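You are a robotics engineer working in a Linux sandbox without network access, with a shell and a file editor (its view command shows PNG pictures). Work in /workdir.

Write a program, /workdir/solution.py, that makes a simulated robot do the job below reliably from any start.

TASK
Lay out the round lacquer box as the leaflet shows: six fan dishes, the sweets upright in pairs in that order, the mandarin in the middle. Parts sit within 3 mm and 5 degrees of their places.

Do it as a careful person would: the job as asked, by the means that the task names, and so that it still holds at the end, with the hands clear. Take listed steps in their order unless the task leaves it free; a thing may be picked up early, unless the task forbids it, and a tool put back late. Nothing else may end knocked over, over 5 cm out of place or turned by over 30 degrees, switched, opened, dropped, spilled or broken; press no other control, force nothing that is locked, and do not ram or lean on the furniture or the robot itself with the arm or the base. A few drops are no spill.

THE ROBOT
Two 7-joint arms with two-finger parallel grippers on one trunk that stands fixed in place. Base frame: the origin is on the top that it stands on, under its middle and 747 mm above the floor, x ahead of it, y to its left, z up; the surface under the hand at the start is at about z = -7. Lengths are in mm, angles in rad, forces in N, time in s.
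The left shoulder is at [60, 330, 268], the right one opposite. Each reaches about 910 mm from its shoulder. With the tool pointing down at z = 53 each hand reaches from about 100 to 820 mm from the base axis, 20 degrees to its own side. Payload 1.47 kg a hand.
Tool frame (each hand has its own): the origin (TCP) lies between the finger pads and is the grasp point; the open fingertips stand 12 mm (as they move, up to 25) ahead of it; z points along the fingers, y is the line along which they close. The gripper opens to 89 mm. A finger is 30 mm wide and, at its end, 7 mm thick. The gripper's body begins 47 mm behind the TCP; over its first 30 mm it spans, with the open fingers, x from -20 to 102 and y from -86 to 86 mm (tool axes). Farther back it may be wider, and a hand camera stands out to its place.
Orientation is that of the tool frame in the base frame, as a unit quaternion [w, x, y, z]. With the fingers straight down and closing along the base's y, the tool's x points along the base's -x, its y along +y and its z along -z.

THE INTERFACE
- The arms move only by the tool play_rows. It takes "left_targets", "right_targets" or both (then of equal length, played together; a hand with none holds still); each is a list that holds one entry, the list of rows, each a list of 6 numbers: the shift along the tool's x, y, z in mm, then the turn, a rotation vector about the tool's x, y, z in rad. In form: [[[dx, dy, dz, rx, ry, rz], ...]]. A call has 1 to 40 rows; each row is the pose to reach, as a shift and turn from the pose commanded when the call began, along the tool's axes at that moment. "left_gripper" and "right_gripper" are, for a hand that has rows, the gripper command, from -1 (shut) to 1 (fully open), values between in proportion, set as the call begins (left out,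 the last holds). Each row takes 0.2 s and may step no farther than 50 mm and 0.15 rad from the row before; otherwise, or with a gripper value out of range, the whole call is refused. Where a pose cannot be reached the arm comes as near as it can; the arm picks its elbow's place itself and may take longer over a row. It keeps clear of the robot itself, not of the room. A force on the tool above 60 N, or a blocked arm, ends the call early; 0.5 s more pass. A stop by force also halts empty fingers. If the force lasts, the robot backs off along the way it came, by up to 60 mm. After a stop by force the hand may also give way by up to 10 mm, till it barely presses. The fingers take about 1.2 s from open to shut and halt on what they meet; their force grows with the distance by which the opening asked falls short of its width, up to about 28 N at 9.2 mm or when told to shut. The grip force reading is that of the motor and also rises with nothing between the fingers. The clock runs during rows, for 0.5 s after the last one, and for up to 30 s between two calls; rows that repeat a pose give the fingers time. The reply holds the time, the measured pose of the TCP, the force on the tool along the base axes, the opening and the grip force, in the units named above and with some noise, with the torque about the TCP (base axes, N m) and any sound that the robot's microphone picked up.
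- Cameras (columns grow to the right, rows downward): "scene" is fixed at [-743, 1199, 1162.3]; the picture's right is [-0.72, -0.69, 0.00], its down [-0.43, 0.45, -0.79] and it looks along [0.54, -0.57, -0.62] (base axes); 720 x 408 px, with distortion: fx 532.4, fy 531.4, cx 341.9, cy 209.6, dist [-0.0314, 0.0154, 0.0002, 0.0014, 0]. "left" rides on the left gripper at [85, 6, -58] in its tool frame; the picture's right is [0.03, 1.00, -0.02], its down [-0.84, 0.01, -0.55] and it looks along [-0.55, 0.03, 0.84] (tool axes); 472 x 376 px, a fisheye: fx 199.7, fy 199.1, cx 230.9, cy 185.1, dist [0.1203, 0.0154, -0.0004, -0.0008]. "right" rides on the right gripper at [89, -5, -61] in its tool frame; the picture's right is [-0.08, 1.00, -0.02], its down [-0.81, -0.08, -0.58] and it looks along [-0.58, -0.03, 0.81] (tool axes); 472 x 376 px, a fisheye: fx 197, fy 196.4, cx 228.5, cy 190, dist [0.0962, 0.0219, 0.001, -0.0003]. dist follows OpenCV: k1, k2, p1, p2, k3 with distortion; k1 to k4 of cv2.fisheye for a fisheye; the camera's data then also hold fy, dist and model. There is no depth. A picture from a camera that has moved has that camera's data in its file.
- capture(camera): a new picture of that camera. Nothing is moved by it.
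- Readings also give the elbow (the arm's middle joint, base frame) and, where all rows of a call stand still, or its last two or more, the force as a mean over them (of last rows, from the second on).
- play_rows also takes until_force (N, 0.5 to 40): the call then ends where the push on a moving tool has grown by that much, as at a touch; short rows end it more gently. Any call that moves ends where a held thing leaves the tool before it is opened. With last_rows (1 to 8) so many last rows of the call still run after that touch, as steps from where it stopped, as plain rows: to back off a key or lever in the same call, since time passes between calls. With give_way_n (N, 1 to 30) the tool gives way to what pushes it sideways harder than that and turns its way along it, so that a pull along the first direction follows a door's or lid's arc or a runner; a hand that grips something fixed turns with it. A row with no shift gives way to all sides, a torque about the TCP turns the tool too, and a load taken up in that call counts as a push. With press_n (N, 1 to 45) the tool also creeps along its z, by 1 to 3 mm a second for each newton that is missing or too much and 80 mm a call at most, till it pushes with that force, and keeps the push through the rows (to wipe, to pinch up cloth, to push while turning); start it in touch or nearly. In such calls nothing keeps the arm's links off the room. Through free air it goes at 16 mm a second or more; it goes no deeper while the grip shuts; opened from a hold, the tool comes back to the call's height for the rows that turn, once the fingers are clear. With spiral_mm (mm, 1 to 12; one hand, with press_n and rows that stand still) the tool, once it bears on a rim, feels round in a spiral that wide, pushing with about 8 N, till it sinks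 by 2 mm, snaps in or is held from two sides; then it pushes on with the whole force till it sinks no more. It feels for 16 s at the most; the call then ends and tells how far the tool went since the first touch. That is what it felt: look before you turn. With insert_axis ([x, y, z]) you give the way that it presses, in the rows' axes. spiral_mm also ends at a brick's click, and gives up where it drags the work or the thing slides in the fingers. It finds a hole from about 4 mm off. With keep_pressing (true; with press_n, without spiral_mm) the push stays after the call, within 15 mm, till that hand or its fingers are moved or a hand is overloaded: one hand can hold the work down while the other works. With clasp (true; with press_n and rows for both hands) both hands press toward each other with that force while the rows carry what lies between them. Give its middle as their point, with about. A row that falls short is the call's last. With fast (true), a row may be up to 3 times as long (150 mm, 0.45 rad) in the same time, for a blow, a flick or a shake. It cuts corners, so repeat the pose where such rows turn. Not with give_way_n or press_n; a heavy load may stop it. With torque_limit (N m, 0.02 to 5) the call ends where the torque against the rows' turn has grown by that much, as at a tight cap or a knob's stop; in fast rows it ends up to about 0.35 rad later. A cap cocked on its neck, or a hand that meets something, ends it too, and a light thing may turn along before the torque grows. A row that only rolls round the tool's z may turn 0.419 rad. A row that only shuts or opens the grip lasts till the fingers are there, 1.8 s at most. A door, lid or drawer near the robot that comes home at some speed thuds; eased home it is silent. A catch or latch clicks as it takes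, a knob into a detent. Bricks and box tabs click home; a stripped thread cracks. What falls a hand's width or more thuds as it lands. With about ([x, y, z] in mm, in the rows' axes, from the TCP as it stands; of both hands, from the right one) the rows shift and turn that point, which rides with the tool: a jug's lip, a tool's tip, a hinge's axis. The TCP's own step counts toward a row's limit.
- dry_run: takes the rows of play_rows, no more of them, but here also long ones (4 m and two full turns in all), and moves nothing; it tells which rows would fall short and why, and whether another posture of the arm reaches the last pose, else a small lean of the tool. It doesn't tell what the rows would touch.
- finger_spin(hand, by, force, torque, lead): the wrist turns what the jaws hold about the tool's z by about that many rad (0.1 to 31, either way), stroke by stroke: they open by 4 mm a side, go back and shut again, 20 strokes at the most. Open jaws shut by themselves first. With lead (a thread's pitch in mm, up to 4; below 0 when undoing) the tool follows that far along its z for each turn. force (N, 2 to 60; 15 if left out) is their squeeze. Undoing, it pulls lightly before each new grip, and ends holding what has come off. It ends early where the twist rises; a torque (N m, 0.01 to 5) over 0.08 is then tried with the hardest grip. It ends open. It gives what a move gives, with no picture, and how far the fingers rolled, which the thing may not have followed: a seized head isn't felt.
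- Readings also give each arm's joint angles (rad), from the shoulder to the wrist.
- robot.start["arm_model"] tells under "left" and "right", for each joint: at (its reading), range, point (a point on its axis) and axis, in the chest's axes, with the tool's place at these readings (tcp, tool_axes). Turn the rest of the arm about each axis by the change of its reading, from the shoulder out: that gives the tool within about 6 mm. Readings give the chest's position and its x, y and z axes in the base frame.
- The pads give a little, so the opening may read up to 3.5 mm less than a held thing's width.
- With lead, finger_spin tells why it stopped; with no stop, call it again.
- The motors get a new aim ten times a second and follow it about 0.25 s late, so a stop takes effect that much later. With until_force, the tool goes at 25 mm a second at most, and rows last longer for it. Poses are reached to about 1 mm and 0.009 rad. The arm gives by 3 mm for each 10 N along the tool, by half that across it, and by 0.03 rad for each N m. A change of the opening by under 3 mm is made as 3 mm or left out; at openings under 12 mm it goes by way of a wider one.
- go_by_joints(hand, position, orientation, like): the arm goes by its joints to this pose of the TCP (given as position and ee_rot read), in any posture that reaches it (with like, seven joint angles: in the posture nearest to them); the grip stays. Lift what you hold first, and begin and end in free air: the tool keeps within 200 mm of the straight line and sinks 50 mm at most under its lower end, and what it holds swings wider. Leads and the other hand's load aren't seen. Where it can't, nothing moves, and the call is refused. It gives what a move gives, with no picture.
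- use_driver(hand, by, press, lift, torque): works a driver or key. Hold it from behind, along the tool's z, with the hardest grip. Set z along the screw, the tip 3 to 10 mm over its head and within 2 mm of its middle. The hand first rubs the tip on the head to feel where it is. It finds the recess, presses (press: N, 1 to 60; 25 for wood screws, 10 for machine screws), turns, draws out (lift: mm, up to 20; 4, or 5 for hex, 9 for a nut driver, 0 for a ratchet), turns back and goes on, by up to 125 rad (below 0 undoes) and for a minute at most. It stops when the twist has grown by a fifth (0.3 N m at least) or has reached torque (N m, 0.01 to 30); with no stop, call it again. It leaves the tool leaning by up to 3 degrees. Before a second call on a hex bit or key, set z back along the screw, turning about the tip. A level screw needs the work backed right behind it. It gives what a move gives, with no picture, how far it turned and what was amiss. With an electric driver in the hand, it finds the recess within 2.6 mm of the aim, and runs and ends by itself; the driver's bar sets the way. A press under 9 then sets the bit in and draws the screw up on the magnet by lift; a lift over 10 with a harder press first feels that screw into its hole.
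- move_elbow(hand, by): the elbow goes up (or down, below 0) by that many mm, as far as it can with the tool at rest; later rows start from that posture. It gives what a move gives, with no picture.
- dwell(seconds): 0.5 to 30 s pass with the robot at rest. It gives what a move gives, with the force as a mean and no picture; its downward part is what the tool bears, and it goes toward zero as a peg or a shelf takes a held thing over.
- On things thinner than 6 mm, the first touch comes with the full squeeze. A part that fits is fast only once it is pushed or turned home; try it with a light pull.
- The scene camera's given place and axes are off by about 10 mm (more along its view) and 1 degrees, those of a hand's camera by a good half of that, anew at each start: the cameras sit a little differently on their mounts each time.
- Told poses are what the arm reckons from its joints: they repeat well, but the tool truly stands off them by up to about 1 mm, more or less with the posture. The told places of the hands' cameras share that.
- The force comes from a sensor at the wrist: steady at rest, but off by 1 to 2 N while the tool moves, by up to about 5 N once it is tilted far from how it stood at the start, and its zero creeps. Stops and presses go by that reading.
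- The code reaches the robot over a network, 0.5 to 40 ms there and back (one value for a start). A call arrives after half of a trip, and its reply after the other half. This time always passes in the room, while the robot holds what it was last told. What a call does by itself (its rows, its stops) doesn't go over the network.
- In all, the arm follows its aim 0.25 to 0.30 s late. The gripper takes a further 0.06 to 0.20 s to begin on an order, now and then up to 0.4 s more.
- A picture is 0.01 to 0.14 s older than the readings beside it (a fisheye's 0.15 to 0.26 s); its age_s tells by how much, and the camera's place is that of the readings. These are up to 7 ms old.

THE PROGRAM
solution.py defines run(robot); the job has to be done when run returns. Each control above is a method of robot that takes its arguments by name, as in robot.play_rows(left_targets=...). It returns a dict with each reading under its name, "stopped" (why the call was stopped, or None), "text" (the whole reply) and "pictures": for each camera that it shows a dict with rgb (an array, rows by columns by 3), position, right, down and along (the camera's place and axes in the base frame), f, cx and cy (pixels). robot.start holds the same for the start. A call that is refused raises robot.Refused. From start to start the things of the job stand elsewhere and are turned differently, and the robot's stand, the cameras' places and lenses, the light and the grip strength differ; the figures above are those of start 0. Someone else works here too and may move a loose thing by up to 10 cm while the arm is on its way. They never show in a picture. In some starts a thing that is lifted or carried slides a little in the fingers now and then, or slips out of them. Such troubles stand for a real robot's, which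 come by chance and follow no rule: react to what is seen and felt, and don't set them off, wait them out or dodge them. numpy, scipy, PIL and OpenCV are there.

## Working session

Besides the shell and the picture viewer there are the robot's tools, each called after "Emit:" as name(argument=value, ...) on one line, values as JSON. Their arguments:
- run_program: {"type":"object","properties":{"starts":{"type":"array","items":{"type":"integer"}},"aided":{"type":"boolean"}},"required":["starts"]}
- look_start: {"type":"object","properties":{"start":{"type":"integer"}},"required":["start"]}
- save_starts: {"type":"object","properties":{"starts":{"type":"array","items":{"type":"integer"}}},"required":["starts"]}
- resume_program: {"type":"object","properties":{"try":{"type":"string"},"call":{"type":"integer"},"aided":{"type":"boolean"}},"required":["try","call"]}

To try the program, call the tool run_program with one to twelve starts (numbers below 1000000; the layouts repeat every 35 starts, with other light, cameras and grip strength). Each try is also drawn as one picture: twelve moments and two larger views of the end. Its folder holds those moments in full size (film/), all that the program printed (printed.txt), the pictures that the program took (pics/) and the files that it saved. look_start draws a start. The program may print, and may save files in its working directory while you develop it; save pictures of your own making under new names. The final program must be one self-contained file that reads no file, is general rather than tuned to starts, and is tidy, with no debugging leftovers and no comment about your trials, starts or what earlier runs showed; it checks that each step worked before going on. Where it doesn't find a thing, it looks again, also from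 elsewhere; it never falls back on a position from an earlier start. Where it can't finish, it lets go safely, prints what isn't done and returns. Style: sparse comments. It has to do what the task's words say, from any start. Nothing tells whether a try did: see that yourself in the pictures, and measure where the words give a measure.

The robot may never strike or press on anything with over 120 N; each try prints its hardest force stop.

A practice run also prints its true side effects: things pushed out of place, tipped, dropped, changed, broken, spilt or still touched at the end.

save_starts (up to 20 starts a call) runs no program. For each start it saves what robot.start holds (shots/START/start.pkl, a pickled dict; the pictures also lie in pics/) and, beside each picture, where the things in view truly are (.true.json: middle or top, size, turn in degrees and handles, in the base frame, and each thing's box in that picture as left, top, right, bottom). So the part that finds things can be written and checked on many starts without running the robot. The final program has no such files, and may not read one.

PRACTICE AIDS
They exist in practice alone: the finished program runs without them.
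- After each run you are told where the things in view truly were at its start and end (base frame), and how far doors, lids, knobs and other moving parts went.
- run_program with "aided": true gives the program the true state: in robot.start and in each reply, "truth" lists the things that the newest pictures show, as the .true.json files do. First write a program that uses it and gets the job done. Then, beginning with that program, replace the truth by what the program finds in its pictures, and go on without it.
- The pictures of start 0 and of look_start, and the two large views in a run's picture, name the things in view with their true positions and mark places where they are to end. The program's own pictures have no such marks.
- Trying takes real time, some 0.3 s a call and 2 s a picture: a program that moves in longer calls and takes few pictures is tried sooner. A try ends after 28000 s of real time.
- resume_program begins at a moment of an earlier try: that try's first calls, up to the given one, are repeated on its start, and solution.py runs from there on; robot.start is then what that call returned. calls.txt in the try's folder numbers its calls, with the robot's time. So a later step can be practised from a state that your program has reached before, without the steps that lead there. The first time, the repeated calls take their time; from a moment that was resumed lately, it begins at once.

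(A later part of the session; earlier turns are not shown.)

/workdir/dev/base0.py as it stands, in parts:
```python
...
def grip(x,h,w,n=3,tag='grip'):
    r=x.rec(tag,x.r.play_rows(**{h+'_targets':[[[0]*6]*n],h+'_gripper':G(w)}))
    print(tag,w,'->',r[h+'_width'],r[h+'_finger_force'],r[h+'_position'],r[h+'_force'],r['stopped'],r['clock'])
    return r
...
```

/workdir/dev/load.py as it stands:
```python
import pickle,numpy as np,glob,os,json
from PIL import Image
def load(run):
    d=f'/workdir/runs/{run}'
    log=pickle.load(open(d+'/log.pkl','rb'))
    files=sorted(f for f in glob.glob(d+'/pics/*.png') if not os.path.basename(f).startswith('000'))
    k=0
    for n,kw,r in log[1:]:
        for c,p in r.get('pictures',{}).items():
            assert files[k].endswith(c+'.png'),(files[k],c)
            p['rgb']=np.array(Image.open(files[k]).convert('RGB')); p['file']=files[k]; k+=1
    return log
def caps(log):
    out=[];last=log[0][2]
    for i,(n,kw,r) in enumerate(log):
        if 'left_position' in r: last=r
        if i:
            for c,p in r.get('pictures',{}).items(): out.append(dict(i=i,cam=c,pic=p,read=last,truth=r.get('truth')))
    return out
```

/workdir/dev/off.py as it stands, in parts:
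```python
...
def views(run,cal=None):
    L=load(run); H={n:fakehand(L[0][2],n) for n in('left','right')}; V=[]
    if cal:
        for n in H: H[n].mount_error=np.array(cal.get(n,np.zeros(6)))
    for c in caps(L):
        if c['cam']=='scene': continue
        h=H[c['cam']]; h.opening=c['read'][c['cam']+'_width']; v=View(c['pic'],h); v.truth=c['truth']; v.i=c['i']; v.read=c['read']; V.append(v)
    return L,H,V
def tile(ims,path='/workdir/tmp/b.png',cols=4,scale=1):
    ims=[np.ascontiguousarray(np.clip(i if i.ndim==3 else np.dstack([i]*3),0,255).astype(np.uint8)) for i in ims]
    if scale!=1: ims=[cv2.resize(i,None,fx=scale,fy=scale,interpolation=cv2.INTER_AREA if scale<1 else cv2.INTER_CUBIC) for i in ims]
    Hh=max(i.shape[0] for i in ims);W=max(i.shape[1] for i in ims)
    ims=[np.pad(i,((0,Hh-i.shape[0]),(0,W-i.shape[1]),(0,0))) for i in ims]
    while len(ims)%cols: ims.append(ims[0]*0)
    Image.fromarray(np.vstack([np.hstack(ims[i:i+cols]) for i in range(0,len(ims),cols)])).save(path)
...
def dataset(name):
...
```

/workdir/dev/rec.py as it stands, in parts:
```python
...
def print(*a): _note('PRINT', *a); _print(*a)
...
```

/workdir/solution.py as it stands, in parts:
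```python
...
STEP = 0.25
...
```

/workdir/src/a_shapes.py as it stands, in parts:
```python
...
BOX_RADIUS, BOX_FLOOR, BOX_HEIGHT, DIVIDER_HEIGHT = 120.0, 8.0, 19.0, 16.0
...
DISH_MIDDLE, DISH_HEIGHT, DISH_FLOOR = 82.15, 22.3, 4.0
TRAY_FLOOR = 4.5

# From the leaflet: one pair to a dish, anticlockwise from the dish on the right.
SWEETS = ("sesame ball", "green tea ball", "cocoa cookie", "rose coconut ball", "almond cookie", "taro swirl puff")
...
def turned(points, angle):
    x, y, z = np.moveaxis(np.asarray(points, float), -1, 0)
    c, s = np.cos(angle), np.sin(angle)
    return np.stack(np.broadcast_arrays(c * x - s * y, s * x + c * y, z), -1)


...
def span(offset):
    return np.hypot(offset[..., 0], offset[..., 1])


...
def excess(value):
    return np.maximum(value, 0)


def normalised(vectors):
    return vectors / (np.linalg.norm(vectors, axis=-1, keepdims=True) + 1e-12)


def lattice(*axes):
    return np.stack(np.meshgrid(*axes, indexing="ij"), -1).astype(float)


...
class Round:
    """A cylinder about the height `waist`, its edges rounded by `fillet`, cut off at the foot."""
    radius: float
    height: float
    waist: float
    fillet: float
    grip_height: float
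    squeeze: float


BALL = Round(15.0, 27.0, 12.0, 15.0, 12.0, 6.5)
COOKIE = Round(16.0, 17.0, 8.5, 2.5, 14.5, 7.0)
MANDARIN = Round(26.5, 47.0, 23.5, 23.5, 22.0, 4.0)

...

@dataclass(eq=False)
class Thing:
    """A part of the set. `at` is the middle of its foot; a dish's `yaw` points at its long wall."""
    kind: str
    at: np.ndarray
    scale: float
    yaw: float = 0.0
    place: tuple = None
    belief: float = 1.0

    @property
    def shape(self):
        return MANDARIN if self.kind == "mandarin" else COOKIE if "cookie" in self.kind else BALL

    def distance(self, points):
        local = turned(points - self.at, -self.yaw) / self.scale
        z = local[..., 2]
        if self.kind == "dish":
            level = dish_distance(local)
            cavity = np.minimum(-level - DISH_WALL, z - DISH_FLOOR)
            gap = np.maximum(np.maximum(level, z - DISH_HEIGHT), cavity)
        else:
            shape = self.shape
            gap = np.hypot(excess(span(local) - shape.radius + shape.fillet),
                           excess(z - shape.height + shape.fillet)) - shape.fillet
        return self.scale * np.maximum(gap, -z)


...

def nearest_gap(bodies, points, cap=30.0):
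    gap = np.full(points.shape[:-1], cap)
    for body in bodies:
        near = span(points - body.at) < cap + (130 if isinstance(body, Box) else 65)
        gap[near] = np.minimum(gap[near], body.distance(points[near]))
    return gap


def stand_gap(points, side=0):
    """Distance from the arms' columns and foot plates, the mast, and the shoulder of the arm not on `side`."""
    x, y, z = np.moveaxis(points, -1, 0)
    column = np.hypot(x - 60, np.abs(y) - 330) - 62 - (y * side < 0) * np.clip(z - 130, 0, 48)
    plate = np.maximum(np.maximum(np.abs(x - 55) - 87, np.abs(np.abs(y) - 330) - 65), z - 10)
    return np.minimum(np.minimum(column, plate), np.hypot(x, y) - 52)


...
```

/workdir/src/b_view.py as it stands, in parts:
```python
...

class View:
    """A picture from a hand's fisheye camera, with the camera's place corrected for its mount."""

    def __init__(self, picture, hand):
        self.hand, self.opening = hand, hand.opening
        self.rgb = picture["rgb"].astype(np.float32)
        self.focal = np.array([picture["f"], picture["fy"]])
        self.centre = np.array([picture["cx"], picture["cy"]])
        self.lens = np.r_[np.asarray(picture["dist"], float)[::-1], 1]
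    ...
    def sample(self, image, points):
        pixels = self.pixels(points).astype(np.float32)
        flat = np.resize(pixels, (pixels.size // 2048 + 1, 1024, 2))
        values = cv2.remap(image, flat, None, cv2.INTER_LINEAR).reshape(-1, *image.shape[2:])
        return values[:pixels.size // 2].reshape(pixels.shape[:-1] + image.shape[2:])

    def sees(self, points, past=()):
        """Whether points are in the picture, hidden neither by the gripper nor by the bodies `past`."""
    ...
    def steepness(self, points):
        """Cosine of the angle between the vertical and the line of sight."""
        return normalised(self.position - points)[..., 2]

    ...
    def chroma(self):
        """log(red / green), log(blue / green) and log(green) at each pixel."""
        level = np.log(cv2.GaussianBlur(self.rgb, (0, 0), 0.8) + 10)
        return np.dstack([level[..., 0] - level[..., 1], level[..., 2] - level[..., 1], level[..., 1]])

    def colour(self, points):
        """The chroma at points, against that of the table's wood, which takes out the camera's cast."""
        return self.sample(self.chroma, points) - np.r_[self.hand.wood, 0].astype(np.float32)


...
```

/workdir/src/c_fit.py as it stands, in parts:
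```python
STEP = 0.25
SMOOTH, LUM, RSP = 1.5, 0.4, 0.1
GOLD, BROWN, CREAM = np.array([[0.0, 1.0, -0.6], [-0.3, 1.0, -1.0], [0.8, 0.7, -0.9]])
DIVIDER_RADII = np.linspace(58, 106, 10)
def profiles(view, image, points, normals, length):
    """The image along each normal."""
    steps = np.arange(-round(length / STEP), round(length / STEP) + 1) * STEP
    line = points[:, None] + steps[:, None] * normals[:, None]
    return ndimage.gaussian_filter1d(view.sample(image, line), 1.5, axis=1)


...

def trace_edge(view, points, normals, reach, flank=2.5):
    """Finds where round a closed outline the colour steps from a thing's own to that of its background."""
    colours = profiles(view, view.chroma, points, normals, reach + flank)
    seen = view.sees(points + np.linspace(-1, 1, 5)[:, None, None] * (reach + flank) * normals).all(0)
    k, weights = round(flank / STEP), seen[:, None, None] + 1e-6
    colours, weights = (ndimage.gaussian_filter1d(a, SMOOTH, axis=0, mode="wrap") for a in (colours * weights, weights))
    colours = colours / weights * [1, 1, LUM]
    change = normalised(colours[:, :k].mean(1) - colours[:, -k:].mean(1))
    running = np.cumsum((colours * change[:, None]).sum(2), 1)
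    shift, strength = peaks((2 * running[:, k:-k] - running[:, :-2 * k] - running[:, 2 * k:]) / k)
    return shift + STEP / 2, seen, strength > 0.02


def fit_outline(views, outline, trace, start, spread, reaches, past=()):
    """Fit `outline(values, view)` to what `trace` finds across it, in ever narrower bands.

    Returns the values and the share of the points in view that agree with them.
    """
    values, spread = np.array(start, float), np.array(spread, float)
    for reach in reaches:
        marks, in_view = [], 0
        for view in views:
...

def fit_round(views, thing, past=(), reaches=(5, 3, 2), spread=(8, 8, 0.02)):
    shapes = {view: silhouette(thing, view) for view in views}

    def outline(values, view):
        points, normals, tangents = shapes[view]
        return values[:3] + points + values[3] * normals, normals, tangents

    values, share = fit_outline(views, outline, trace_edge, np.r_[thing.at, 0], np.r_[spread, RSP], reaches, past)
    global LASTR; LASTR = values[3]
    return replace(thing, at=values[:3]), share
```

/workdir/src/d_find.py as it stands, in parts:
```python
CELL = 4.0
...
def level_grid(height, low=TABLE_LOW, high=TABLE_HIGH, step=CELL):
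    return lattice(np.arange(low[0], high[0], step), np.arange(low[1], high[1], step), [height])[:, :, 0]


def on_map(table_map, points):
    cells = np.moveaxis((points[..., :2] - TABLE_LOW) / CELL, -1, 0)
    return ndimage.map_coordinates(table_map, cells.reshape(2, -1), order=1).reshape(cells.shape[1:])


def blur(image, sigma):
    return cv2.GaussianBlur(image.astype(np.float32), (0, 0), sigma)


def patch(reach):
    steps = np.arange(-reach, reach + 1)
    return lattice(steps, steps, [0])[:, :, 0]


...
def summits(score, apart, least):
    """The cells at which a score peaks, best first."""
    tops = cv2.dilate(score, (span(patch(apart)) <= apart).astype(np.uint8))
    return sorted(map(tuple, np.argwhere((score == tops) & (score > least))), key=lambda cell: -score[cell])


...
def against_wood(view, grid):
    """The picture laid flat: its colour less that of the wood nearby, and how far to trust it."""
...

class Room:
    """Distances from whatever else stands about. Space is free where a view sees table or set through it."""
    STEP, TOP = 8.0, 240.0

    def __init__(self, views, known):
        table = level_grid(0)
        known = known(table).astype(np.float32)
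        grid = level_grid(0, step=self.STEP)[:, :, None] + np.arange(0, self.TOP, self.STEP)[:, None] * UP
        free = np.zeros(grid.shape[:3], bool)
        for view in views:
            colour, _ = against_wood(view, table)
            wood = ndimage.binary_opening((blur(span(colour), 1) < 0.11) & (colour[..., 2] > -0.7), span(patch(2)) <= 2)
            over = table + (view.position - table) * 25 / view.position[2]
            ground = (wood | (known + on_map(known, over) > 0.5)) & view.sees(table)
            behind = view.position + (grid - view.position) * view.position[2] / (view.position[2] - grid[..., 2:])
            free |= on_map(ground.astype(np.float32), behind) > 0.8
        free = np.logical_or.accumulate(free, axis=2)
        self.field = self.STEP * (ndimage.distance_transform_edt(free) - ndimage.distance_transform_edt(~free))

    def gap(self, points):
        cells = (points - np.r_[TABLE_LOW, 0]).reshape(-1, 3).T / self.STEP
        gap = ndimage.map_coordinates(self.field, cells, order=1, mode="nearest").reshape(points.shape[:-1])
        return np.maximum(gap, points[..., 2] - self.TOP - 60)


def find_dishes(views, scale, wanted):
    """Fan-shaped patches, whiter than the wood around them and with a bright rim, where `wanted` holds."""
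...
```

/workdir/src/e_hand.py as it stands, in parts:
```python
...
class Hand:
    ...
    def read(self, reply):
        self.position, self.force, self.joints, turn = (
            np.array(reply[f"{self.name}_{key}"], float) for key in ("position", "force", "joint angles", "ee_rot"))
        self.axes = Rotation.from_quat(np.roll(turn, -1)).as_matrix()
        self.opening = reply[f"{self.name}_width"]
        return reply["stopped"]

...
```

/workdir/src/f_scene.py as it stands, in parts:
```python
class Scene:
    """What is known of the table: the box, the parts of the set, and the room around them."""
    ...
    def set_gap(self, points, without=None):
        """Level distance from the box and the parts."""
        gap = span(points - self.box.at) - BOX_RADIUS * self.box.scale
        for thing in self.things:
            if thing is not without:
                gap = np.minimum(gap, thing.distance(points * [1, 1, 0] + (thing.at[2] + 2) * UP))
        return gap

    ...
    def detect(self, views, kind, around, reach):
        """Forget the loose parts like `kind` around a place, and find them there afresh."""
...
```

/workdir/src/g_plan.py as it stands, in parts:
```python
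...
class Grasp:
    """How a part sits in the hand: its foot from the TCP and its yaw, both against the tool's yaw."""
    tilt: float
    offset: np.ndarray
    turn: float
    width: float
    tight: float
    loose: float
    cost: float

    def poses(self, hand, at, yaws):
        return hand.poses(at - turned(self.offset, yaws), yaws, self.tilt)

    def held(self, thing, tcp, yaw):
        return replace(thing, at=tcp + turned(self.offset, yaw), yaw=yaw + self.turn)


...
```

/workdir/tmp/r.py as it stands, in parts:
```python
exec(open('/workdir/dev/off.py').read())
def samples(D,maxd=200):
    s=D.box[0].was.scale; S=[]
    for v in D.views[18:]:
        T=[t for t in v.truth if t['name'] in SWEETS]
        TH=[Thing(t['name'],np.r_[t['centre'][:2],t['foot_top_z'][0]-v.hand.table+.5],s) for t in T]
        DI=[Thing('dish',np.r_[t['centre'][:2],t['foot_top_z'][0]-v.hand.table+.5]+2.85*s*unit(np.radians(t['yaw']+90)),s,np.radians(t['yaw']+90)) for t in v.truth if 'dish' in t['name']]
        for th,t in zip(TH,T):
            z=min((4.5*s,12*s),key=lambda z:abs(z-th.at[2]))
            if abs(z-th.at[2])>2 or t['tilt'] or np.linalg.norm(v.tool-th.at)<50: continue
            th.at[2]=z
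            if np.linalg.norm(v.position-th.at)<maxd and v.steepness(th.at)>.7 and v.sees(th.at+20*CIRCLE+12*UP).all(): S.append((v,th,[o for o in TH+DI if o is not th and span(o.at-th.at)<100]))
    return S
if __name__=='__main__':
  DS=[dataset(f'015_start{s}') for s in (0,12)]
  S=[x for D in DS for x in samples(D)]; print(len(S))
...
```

View /workdir/tmp/b.png

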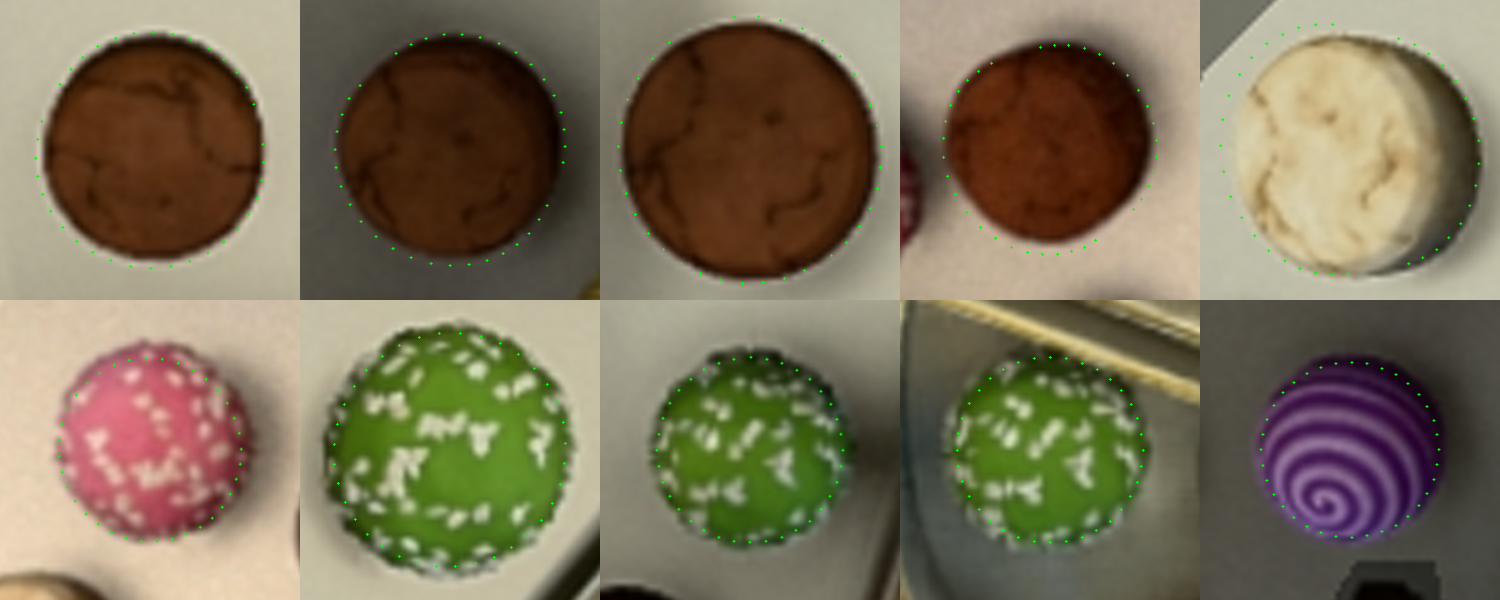

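```bash
cd /workdir && cat > tmp/a.py <<'EOF'
exec(open('/workdir/tmp/r.py').read().split("if __name__")[0])
DS=[dataset(f'015_start{s}') for s in (0,12)]
S=[x for D in DS for x in samples(D,230)]; print(len(S))
rng=np.random.default_rng(0); J=[np.r_[rng.normal(0,1.2,2),0] for _ in S]
def report(name):
    R={}
    for (v,th,past),j in zip(S,J):
        f,sh=fit_round([v],replace(th,at=th.at+j),past,reaches=REACH); R.setdefault((th.kind[:2],th.at[2]>8),[]).append([*((f.at-th.at)@v.tool_axes)[:2],LASTR,sh])
    print(name,' '.join(f"{k[0]}{'D' if k[1] else 'T'} {np.hypot(*np.std(R[k],0)[:2]):.2f} x{np.mean(R[k],0)[0]:.1f} r{np.mean(R[k],0)[2]:.1f} s{np.min(R[k],0)[3]:.2f}|" for k in sorted(R)))
SMOOTH,LUM,RSP=2,.4,1; REACH=(5,3,2.5)
report('grad')
def make(level,lum,flank=2.5):
    def trace(view, points, normals, reach):
        colours = profiles(view, view.chroma, points, normals, reach + flank)
        seen = view.sees(points + np.linspace(-1, 1, 5)[:, None, None] * (reach + flank) * normals).all(0)
        k, weights = round(flank / STEP), seen[:, None, None] + 1e-6
        colours, weights = (ndimage.gaussian_filter1d(a, SMOOTH, axis=0, mode="wrap") for a in (colours * weights, weights))
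        colours = colours / weights * [1, 1, lum]
        out=colours[:, -k:].mean(1); change = colours[:, :k].mean(1) - out
        f=((colours-out[:,None])*change[:,None]).sum(2)/((change**2).sum(1)[:,None]+1e-9)
        f=np.clip((f-level)/0.3+0.5,0,1)
        return (f.sum(1)-f.shape[1]/2)*STEP, seen, np.linalg.norm(change,axis=1)>0.03
    return trace
grad=trace_edge
for level in(.3,.4,.5):
    for lum in(0,.2,.4):
        trace_edge=make(level,lum); report(f'int{level},{lum}')
trace_edge=grad
for ks in(3,5):
  for v in set(x[0] for x in S):
    level=np.log(cv2.GaussianBlur(cv2.morphologyEx(v.rgb,cv2.MORPH_OPEN,cv2.getStructuringElement(cv2.MORPH_ELLIPSE,(ks,ks))),(0,0),.8)+10)
    v.chroma=np.dstack([level[...,0]-level[...,1],level[...,2]-level[...,1],level[...,1]])
  trace_edge=grad; report(f'open{ks}')
  trace_edge=make(.4,.2); report(f'open{ks}int')
EOF
python tmp/a.py
```

```text
113
grad alT 0.99 x-0.0 r-0.6 s0.86| coT 0.91 x0.4 r-1.3 s1.00| grT 1.67 x0.3 r0.1 s0.57| grD 1.61 x-0.2 r0.0 s0.44| roT 0.99 x0.9 r0.8 s0.75| seT 0.57 x0.7 r0.8 s0.74| seD 1.11 x0.6 r0.7 s0.46|
int0.3,0 alT 0.68 x-0.3 r-0.0 s0.85| coT 0.87 x0.4 r-1.0 s1.00| grT 1.52 x0.3 r0.8 s0.82| grD 1.08 x0.6 r0.8 s0.62| roT 1.02 x0.9 r1.4 s0.82| seT 0.53 x0.6 r1.5 s0.79| seD 1.13 x0.6 r1.5 s0.57|
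int0.3,0.2 alT 0.99 x-0.1 r0.2 s0.87| coT 0.90 x0.4 r-0.9 s1.00| grT 1.45 x0.4 r0.9 s0.82| grD 1.11 x0.4 r0.9 s0.62| roT 0.99 x0.9 r1.4 s0.83| seT 0.54 x0.6 r1.5 s0.78| seD 1.01 x0.6 r1.5 s0.53|
int0.3,0.4 alT 1.29 x0.0 r0.4 s0.84| coT 0.94 x0.4 r-0.7 s1.00| grT 1.24 x0.4 r1.1 s0.82| grD 1.22 x0.2 r1.1 s0.64| roT 0.93 x0.9 r1.6 s0.75| seT 0.58 x0.7 r1.7 s0.74| seD 0.88 x0.5 r1.6 s0.62|
int0.4,0 alT 0.69 x-0.1 r-0.4 s0.90| coT 0.86 x0.4 r-1.3 s1.00| grT 1.60 x0.3 r0.4 s0.72| grD 1.27 x0.6 r0.2 s0.58| roT 0.97 x0.9 r1.0 s0.79| seT 0.52 x0.7 r1.1 s0.82| seD 1.10 x0.7 r0.9 s0.64|
int0.4,0.2 alT 0.96 x-0.1 r-0.2 s0.89| coT 0.89 x0.4 r-1.2 s1.00| grT 1.57 x0.3 r0.4 s0.72| grD 1.25 x0.5 r0.3 s0.56| roT 0.95 x0.9 r1.0 s0.78| seT 0.53 x0.7 r1.1 s0.82| seD 1.01 x0.6 r1.0 s0.68|
int0.4,0.4 alT 1.25 x0.1 r-0.0 s0.85| coT 0.92 x0.4 r-1.0 s1.00| grT 1.45 x0.3 r0.6 s0.76| grD 1.28 x0.2 r0.5 s0.61| roT 0.93 x0.9 r1.2 s0.83| seT 0.55 x0.8 r1.2 s0.79| seD 0.88 x0.5 r1.1 s0.71|
int0.5,0 alT 0.75 x0.0 r-0.7 s0.83| coT 0.85 x0.4 r-1.5 s1.00| grT 1.64 x0.1 r-0.1 s0.54| grD 1.61 x0.7 r-0.4 s0.50| roT 0.96 x0.9 r0.6 s0.79| seT 0.52 x0.8 r0.7 s0.82| seD 1.25 x0.8 r0.3 s0.51|
int0.5,0.2 alT 0.98 x0.0 r-0.6 s0.89| coT 0.87 x0.4 r-1.4 s1.00| grT 1.62 x0.1 r-0.0 s0.54| grD 1.65 x0.7 r-0.4 s0.51| roT 0.94 x0.9 r0.7 s0.78| seT 0.52 x0.8 r0.7 s0.82| seD 1.21 x0.8 r0.4 s0.51|
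int0.5,0.4 alT 1.24 x0.2 r-0.4 s0.78| coT 0.91 x0.5 r-1.3 s1.00| grT 1.59 x0.1 r0.1 s0.57| grD 1.47 x0.4 r-0.2 s0.53| roT 0.92 x0.9 r0.8 s0.76| seT 0.55 x0.8 r0.8 s0.82| seD 1.14 x0.8 r0.5 s0.53|
open3 alT 0.98 x-0.1 r-0.6 s0.89| coT 0.91 x0.4 r-1.3 s1.00| grT 1.07 x0.4 r0.3 s0.51| grD 1.67 x-0.0 r0.1 s0.44| roT 1.01 x0.9 r0.7 s0.75| seT 0.58 x0.7 r0.8 s0.75| seD 0.96 x0.5 r0.9 s0.62|
open3int alT 0.94 x-0.1 r-0.2 s0.93| coT 0.88 x0.4 r-1.2 s1.00| grT 1.37 x0.3 r0.5 s0.79| grD 1.17 x0.3 r0.5 s0.60| roT 0.98 x0.9 r1.0 s0.78| seT 0.52 x0.7 r1.1 s0.82| seD 0.97 x0.6 r1.1 s0.68|
open5 alT 0.94 x-0.1 r-0.6 s0.93| coT 0.90 x0.4 r-1.3 s1.00| grT 0.99 x0.2 r0.3 s0.69| grD 1.29 x-0.3 r0.6 s0.61| roT 0.98 x0.8 r0.7 s0.78| seT 0.62 x0.6 r0.7 s0.81| seD 0.86 x0.3 r1.1 s0.64|
open5int alT 0.92 x-0.1 r-0.3 s0.93| coT 0.88 x0.4 r-1.2 s1.00| grT 1.09 x0.3 r0.5 s0.83| grD 1.16 x-0.2 r0.9 s0.74| roT 0.98 x0.8 r1.0 s0.82| seT 0.56 x0.5 r1.0 s0.79| seD 0.77 x0.4 r1.3 s0.59|
```

```bash
cd /workdir && python - <<'EOF'
p='/workdir/src/c_fit.py'; s=open(p).read()
a=s.index('def trace_edge'); b=s.index('def fit_outline')
s=s[:a]+'''def trace_edge(view, points, normals, reach, flank=2.5):
    """Finds where round a closed outline a thing's own colour has given way to that of its background."""
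    colours = profiles(view, view.plain_chroma, points, normals, reach + flank)
    seen = view.sees(points + np.linspace(-1, 1, 5)[:, None, None] * (reach + flank) * normals).all(0)
    k, weights = round(flank / STEP), seen[:, None, None] + 1e-6
    colours, weights = (ndimage.gaussian_filter1d(a, 2, axis=0, mode="wrap") for a in (colours * weights, weights))
    colours = colours / weights * [1, 1, 0.2]
    colours -= colours[:, -k:].mean(1, keepdims=True)
    change = colours[:, :k].mean(1, keepdims=True)
    own = (colours * change).sum(2) / ((change ** 2).sum(2) + 1e-9)
    return np.clip((own - 0.35) / 0.3, -0.5, 0.5).sum(1) * STEP, seen, np.linalg.norm(change[:, 0], axis=1) > 0.03


'''+s[b:]
s=s.replace("SMOOTH, LUM, RSP = 1.5, 0.4, 0.1\n","RSP = 0.3\n").replace("reaches=(5, 3, 2), spread","reaches=(5, 3, 2.5), spread")
open(p,'w').write(s)
p='/workdir/src/b_view.py'; s=open(p).read()
a=s.index('        """log(red / green)'); b=s.index('    def colour(')
s=s[:a]+'''        return chroma_of(self.rgb)

    @cached_property
    def plain_chroma(self):
        """The chroma without light specks, such as seeds and sprinkles."""
        return chroma_of(cv2.morphologyEx(self.rgb, cv2.MORPH_OPEN, cv2.getStructuringElement(cv2.MORPH_ELLIPSE, (5, 5))))

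'''+s[b:]
s=s.replace('''class View:''','''def chroma_of(rgb):
    """log(red / green), log(blue / green) and log(green) at each pixel."""
    level = np.log(cv2.GaussianBlur(rgb, (0, 0), 0.8) + 10)
    return np.dstack([level[..., 0] - level[..., 1], level[..., 2] - level[..., 1], level[..., 1]])


class View:''')
open(p,'w').write(s)
EOF
cat > tmp/a.py <<'EOF'
exec(open('/workdir/tmp/r.py').read().split("if __name__")[0])
DS=[dataset(f'015_start{s}') for s in (0,12,16)]
S=[x for D in DS for x in samples(D,300)]; print(len(S)); RSP=2
for D in DS:
    for h in D.hands.values(): print(h.name,round(h.table,2),end=' ')
    print([t['foot_top_z']+[t['centre'][2]] for t in D.views[0].truth if 'lacq' in t['name'] or 'dish' in t['name']][:2],D.box[0].was.scale)
def report(name,key):
    R={}
    for v,th,past in S:
        if key not in th.kind or th.at[2]>8: continue
        f,sh=fit_round([v],th,past); to=normalised((v.position-th.at)*[1,1,0]); st=v.steepness(th.at)
        R.setdefault(th.kind[:2],[]).append([(f.at-th.at)@to,np.sqrt(1-st*st)/st,LASTR,sh])
    print(name,' '.join(f"{k} off/tan {np.polyfit(r[:,1],r[:,0],1)} r/tan {np.polyfit(r[:,1],r[:,2],1)} s{r[:,3].mean():.2f}|" for k,r in((k,np.array(R[k])) for k in sorted(R))))
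for h,f in((17,2.5),(17,6),(15.5,5),(14,4)):
    COOKIE=Round(16,h,h/2,f,0,0); report((h,f),'cookie')
for w in(12,11): BALL=Round(15,w+15,w,15,0,0); report(w,'ball')
ims=[]
for D in DS:
    e=[e for e in D.detect if e.kind in SWEETS][0]
    for v in e.v:
        g=level_grid(12,e.around[:2]-190,e.around[:2]+[190,160],1.5)[:,20:]; ims.append((v.sample(v.rgb,g)*(.5+.5*v.sees(g)[...,None]))[::-1,::-1])
tile(ims,cols=6)
EOF
python tmp/a.py | sed -E 's/ +/ /g'
```

```text
200
right -6.2 left -6.18 [[-7.0, 14.0, 4.0], [-7.0, 17.0, 5.0]] 1.0595668261708031
right -2.5 left -2.19 [[-2.0, 17.0, 7.0], [-2.0, 20.0, 9.0]] 1.0085051390743012
right -3.5 left -3.59 [[-4.0, 14.0, 5.0], [-4.0, 17.0, 7.0]] 0.9359259543299786
(17, 2.5) al off/tan [-0.42 0.45] r/tan [ 0.33 -0.36] s0.98| co off/tan [ 1.26 -0.44] r/tan [-0.21 -1.31] s0.99|
(17, 6) al off/tan [ 0.07 -0.29] r/tan [ 1.44 -0.27] s0.94| co off/tan [ 1.51 -0.74] r/tan [ 0.69 -0.97] s0.99|
(15.5, 5) al off/tan [-1.11 0.09] r/tan [ 1.43 -0.11] s0.94| co off/tan [ 0.6 -0.71] r/tan [ 0.78 -0.96] s0.99|
(14, 4) al off/tan [-2.05 0.17] r/tan [ 1.55 -0.11] s0.93| co off/tan [-0.29 -0.68] r/tan [ 0.86 -0.94] s0.99|
12 gr off/tan [ 0.85 -0.27] r/tan [ 1.14 -0.2 ] s0.96| ro off/tan [ 0.72 -0.52] r/tan [0.63 0.68] s0.98| se off/tan [ 1.07 -0.37] r/tan [0.64 0.86] s0.95|
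11 gr off/tan [-0.29 -0.25] r/tan [ 1.2 -0.14] s0.96| ro off/tan [-0.43 -0.49] r/tan [0.7 0.73] s0.98| se off/tan [-0.06 -0.35] r/tan [0.73 0.91] s0.95|
```

View /workdir/tmp/b.png

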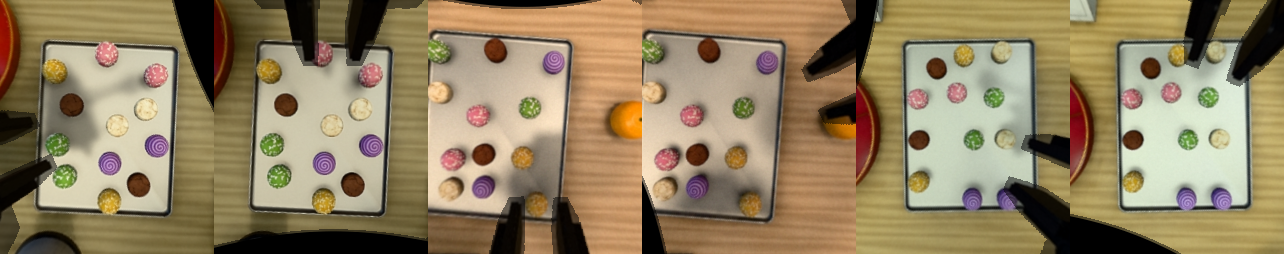

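```bash
cd /workdir && python - <<'EOF'
p='/workdir/src/a_shapes.py'; s=open(p).read()
s=s.replace("TRAY_FLOOR = 4.5\n","TRAY_FLOOR, TRAY_HEIGHT = 4.5, 13.0\n")
s=s.replace('''    """A cylinder about the height `waist`, its edges rounded by `fillet`, cut off at the foot."""''','''    """Looks like a cylinder about the height `waist`, its edges rounded by `fillet`; is `width` wide in the grip."""''')
s=s.replace("    grip_height: float\n","    width: float\n    grip_height: float\n")
s=s.replace("Round(15.0, 27.0, 12.0, 15.0, 12.0, 6.5)","Round(16.0, 27.3, 11.3, 16.0, 30.0, 11.0, 6.5)").replace("Round(16.0, 17.0, 8.5, 2.5, 14.5, 7.0)","Round(15.3, 16.4, 8.2, 2.5, 32.0, 13.5, 7.0)").replace("23.5, 23.5, 22.0, 4.0)","23.5, 23.5, 53.0, 22.0, 4.0)")
s=s.replace('''    belief: float = 1.0
''','''    belief: float = 1.0
    extent = 65.0
''')
s=s.replace('''    scale: float

    def place(''','''    scale: float
    extent = 130.0

    def place(''')
s=s.replace('''def nearest_gap''','''@dataclass(eq=False)
class Tray:
    at: np.ndarray
    yaw: float
    scale: float
    half_size: np.ndarray
    extent = 200.0

    def level_gap(self, points):
        return (np.abs(turned(points - self.at, -self.yaw)[..., :2]) - self.half_size).max(-1)

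    def distance(self, points):
        return np.maximum(np.abs(self.level_gap(points) + 3.5) - 3.5, points[..., 2] - TRAY_HEIGHT * self.scale)


def nearest_gap''').replace("cap + (130 if isinstance(body, Box) else 65)","cap + body.extent")
open(p,'w').write(s)
p='/workdir/src/d_find.py'; s=open(p).read()
s=s.replace('''class Room:''','''def wood_seen(view, grid):
    colour, trust = against_wood(view, grid)
    return (span(colour) < 0.11) & (colour[..., 2] > -0.7), trust


def find_tray(views, box):
    """The largest patch near the box that has wood along four square sides, or None."""
    grid = level_grid(TRAY_HEIGHT * box.scale)
    woods, trusts = np.swapaxes([wood_seen(view, grid) for view in views], 0, 1)
    wood = (woods * trusts).sum(0) / (trusts.sum(0) + 1e-4)
    patches, _ = ndimage.label((wood > 0.5) | (span(grid - box.at) < BOX_RADIUS * box.scale + 4))
    depth = CELL * ndimage.distance_transform_edt((patches == 0) | (np.bincount(patches.ravel())[patches] < 200))
    steps, best = np.arange(40.0, 230), (1.6, None)
    for cell in summits(blur(depth, 5) * (depth < 135) * (span(grid - box.at) < 550), 25, 55):
        for yaw in np.radians(np.arange(-45, 45, 0.75)):
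            lines = turned(lattice(steps, np.arange(-72, 73, 6), [0])[:, :, 0], yaw + np.pi / 2 * np.arange(4)[:, None, None])
            shares = on_map(wood, grid[cell] + lines).mean(2)
            edges = shares[:, 6:] - np.maximum.accumulate(shares, 1)[:, :-6]
            if edges.max(1).sum() > best[0] and edges.max(1).min() > 0.15:
                ahead, behind = steps[edges.argmax(1) + 3].reshape(2, 2)
                at = grid[cell] * [1, 1, 0] + turned(np.r_[ahead - behind, 0] / 2, yaw)
                best = edges.max(1).sum(), Tray(at, yaw, box.scale, (ahead + behind) / 2)
    return best[1]


class Room:''')
s=s.replace('''            colour, _ = against_wood(view, table)
            wood = ndimage.binary_opening((blur(span(colour), 1) < 0.11) & (colour[..., 2] > -0.7), span(patch(2)) <= 2)
''','''            wood = ndimage.binary_opening(wood_seen(view, table)[0], span(patch(3)) <= 3)
''')
open(p,'w').write(s)
EOF
cat > tmp/a.py <<'EOF'
exec(open('/workdir/dev/off.py').read())
import time
DS=[dataset(f'015_start{s}') for s in (0,12,16)]; ims=[]
_f=fit_dish
def fit_dish(V,g,*a,**k):
    r=_f(V,g,*a,**k); LOG.append((g.at[:2].astype(int),round(r[1],2))); return r
for D in DS:
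    e=D.detect[0]; t=time.time(); T=find_tray(e.v,e.box); t=time.time()-t; T2=find_tray(D.detect[1].v,e.box)
    print(f'{t:.1f}',*[(x.at[:2],round(np.degrees(x.yaw),1),2*x.half_size/x.scale) if x else None for x in(T,T2)])
    LOG=[]; F=find_dishes(e.v,e.box.scale,lambda p:span(p-e.box.at)<700); print(' '.join(f'{a}{b}' for a,b in LOG))
    S=Scene(); S.box=e.box; S.things=F
    t=time.time(); R=Room(e.v,lambda p:(S.set_gap(p)<10)|(T2.level_gap(p)<10)|(stand_gap(p)<10)); print('room',time.time()-t)
    g=level_grid(0); w=[v.sees(g)*excess(v.steepness(g))**12+1e-9 for v in e.v]
    ims+=[(sum(v.sample(v.rgb,g)*k[...,None] for v,k in zip(e.v,w))/sum(w)[...,None])[::-1,::-1],cv2.resize(((R.field<0).sum(2)*8.).astype(np.float32),None,fx=2,fy=2,interpolation=0)[::-1,::-1]]
tile(ims[::2]+ims[1::2],cols=3)
EOF
python tmp/a.py | sed -E 's/ +/ /g; s/array//g; s/np.float64//g'
```

```text
0.7 (([216.93, -93.34]), (-3.0), ([247.27, 199.14])) (([216.45, -92.82]), (-3.0), ([244.44, 196.31]))
[548 576]0.9 [436 428]0.92 [312 552]0.88 [324 400]0.75 [168 508]0.68 [200 380]0.83 [ 104 -160]0.19 [116 -24]0.16 [560 24]0.46 [-100 680]0.0 [328 -44]0.33 [-96 72]0.06 [540 408]0.17 [608 416]0.33 [-100 -68]0.05 [-100 472]0.0
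room 0.5882217884063721
0.5 (([ 341.53, -419.6 ]), (-3.7), ([274.66, 223.1 ])) (([ 341.55, -419.31]), (-4.5), ([276.65, 219.14]))
[292 64]0.99 [416 132]0.96 [540 212]0.96 [148 -60]0.75 [424 268]0.95 [152 128]0.49 [ -52 -668]0.09 [ 272 -504]0.15 [ 232 -332]0.08 [ 568 -308]0.22 [ 236 -436]0.08 [ 460 -356]0.12 [556 52]0.31 [768 384]0.02 [ 668 -308]0.15 [ 552 -188]0.34
room 0.5726602077484131
0.5 (([ 355.53, -246.01]), (0.8), ([281.01, 222.24])) (([ 353.98, -246.53]), (0.8), ([282.07, 221.17]))
[284 200]0.64 [516 460]0.45 [416 196]0.57 [144 112]0.43 [372 356]0.91 [200 428]0.06 [ 468 -176]0.08 [280 0]0.36 [544 -92]0.3 [756 508]0.0 [ 240 -188]0.2 [ 260 -332]0.04 [ 456 -324]0.16 [576 268]0.1 [ 392 -164]0.12 [548 164]0.23
room 0.5223517417907715
```

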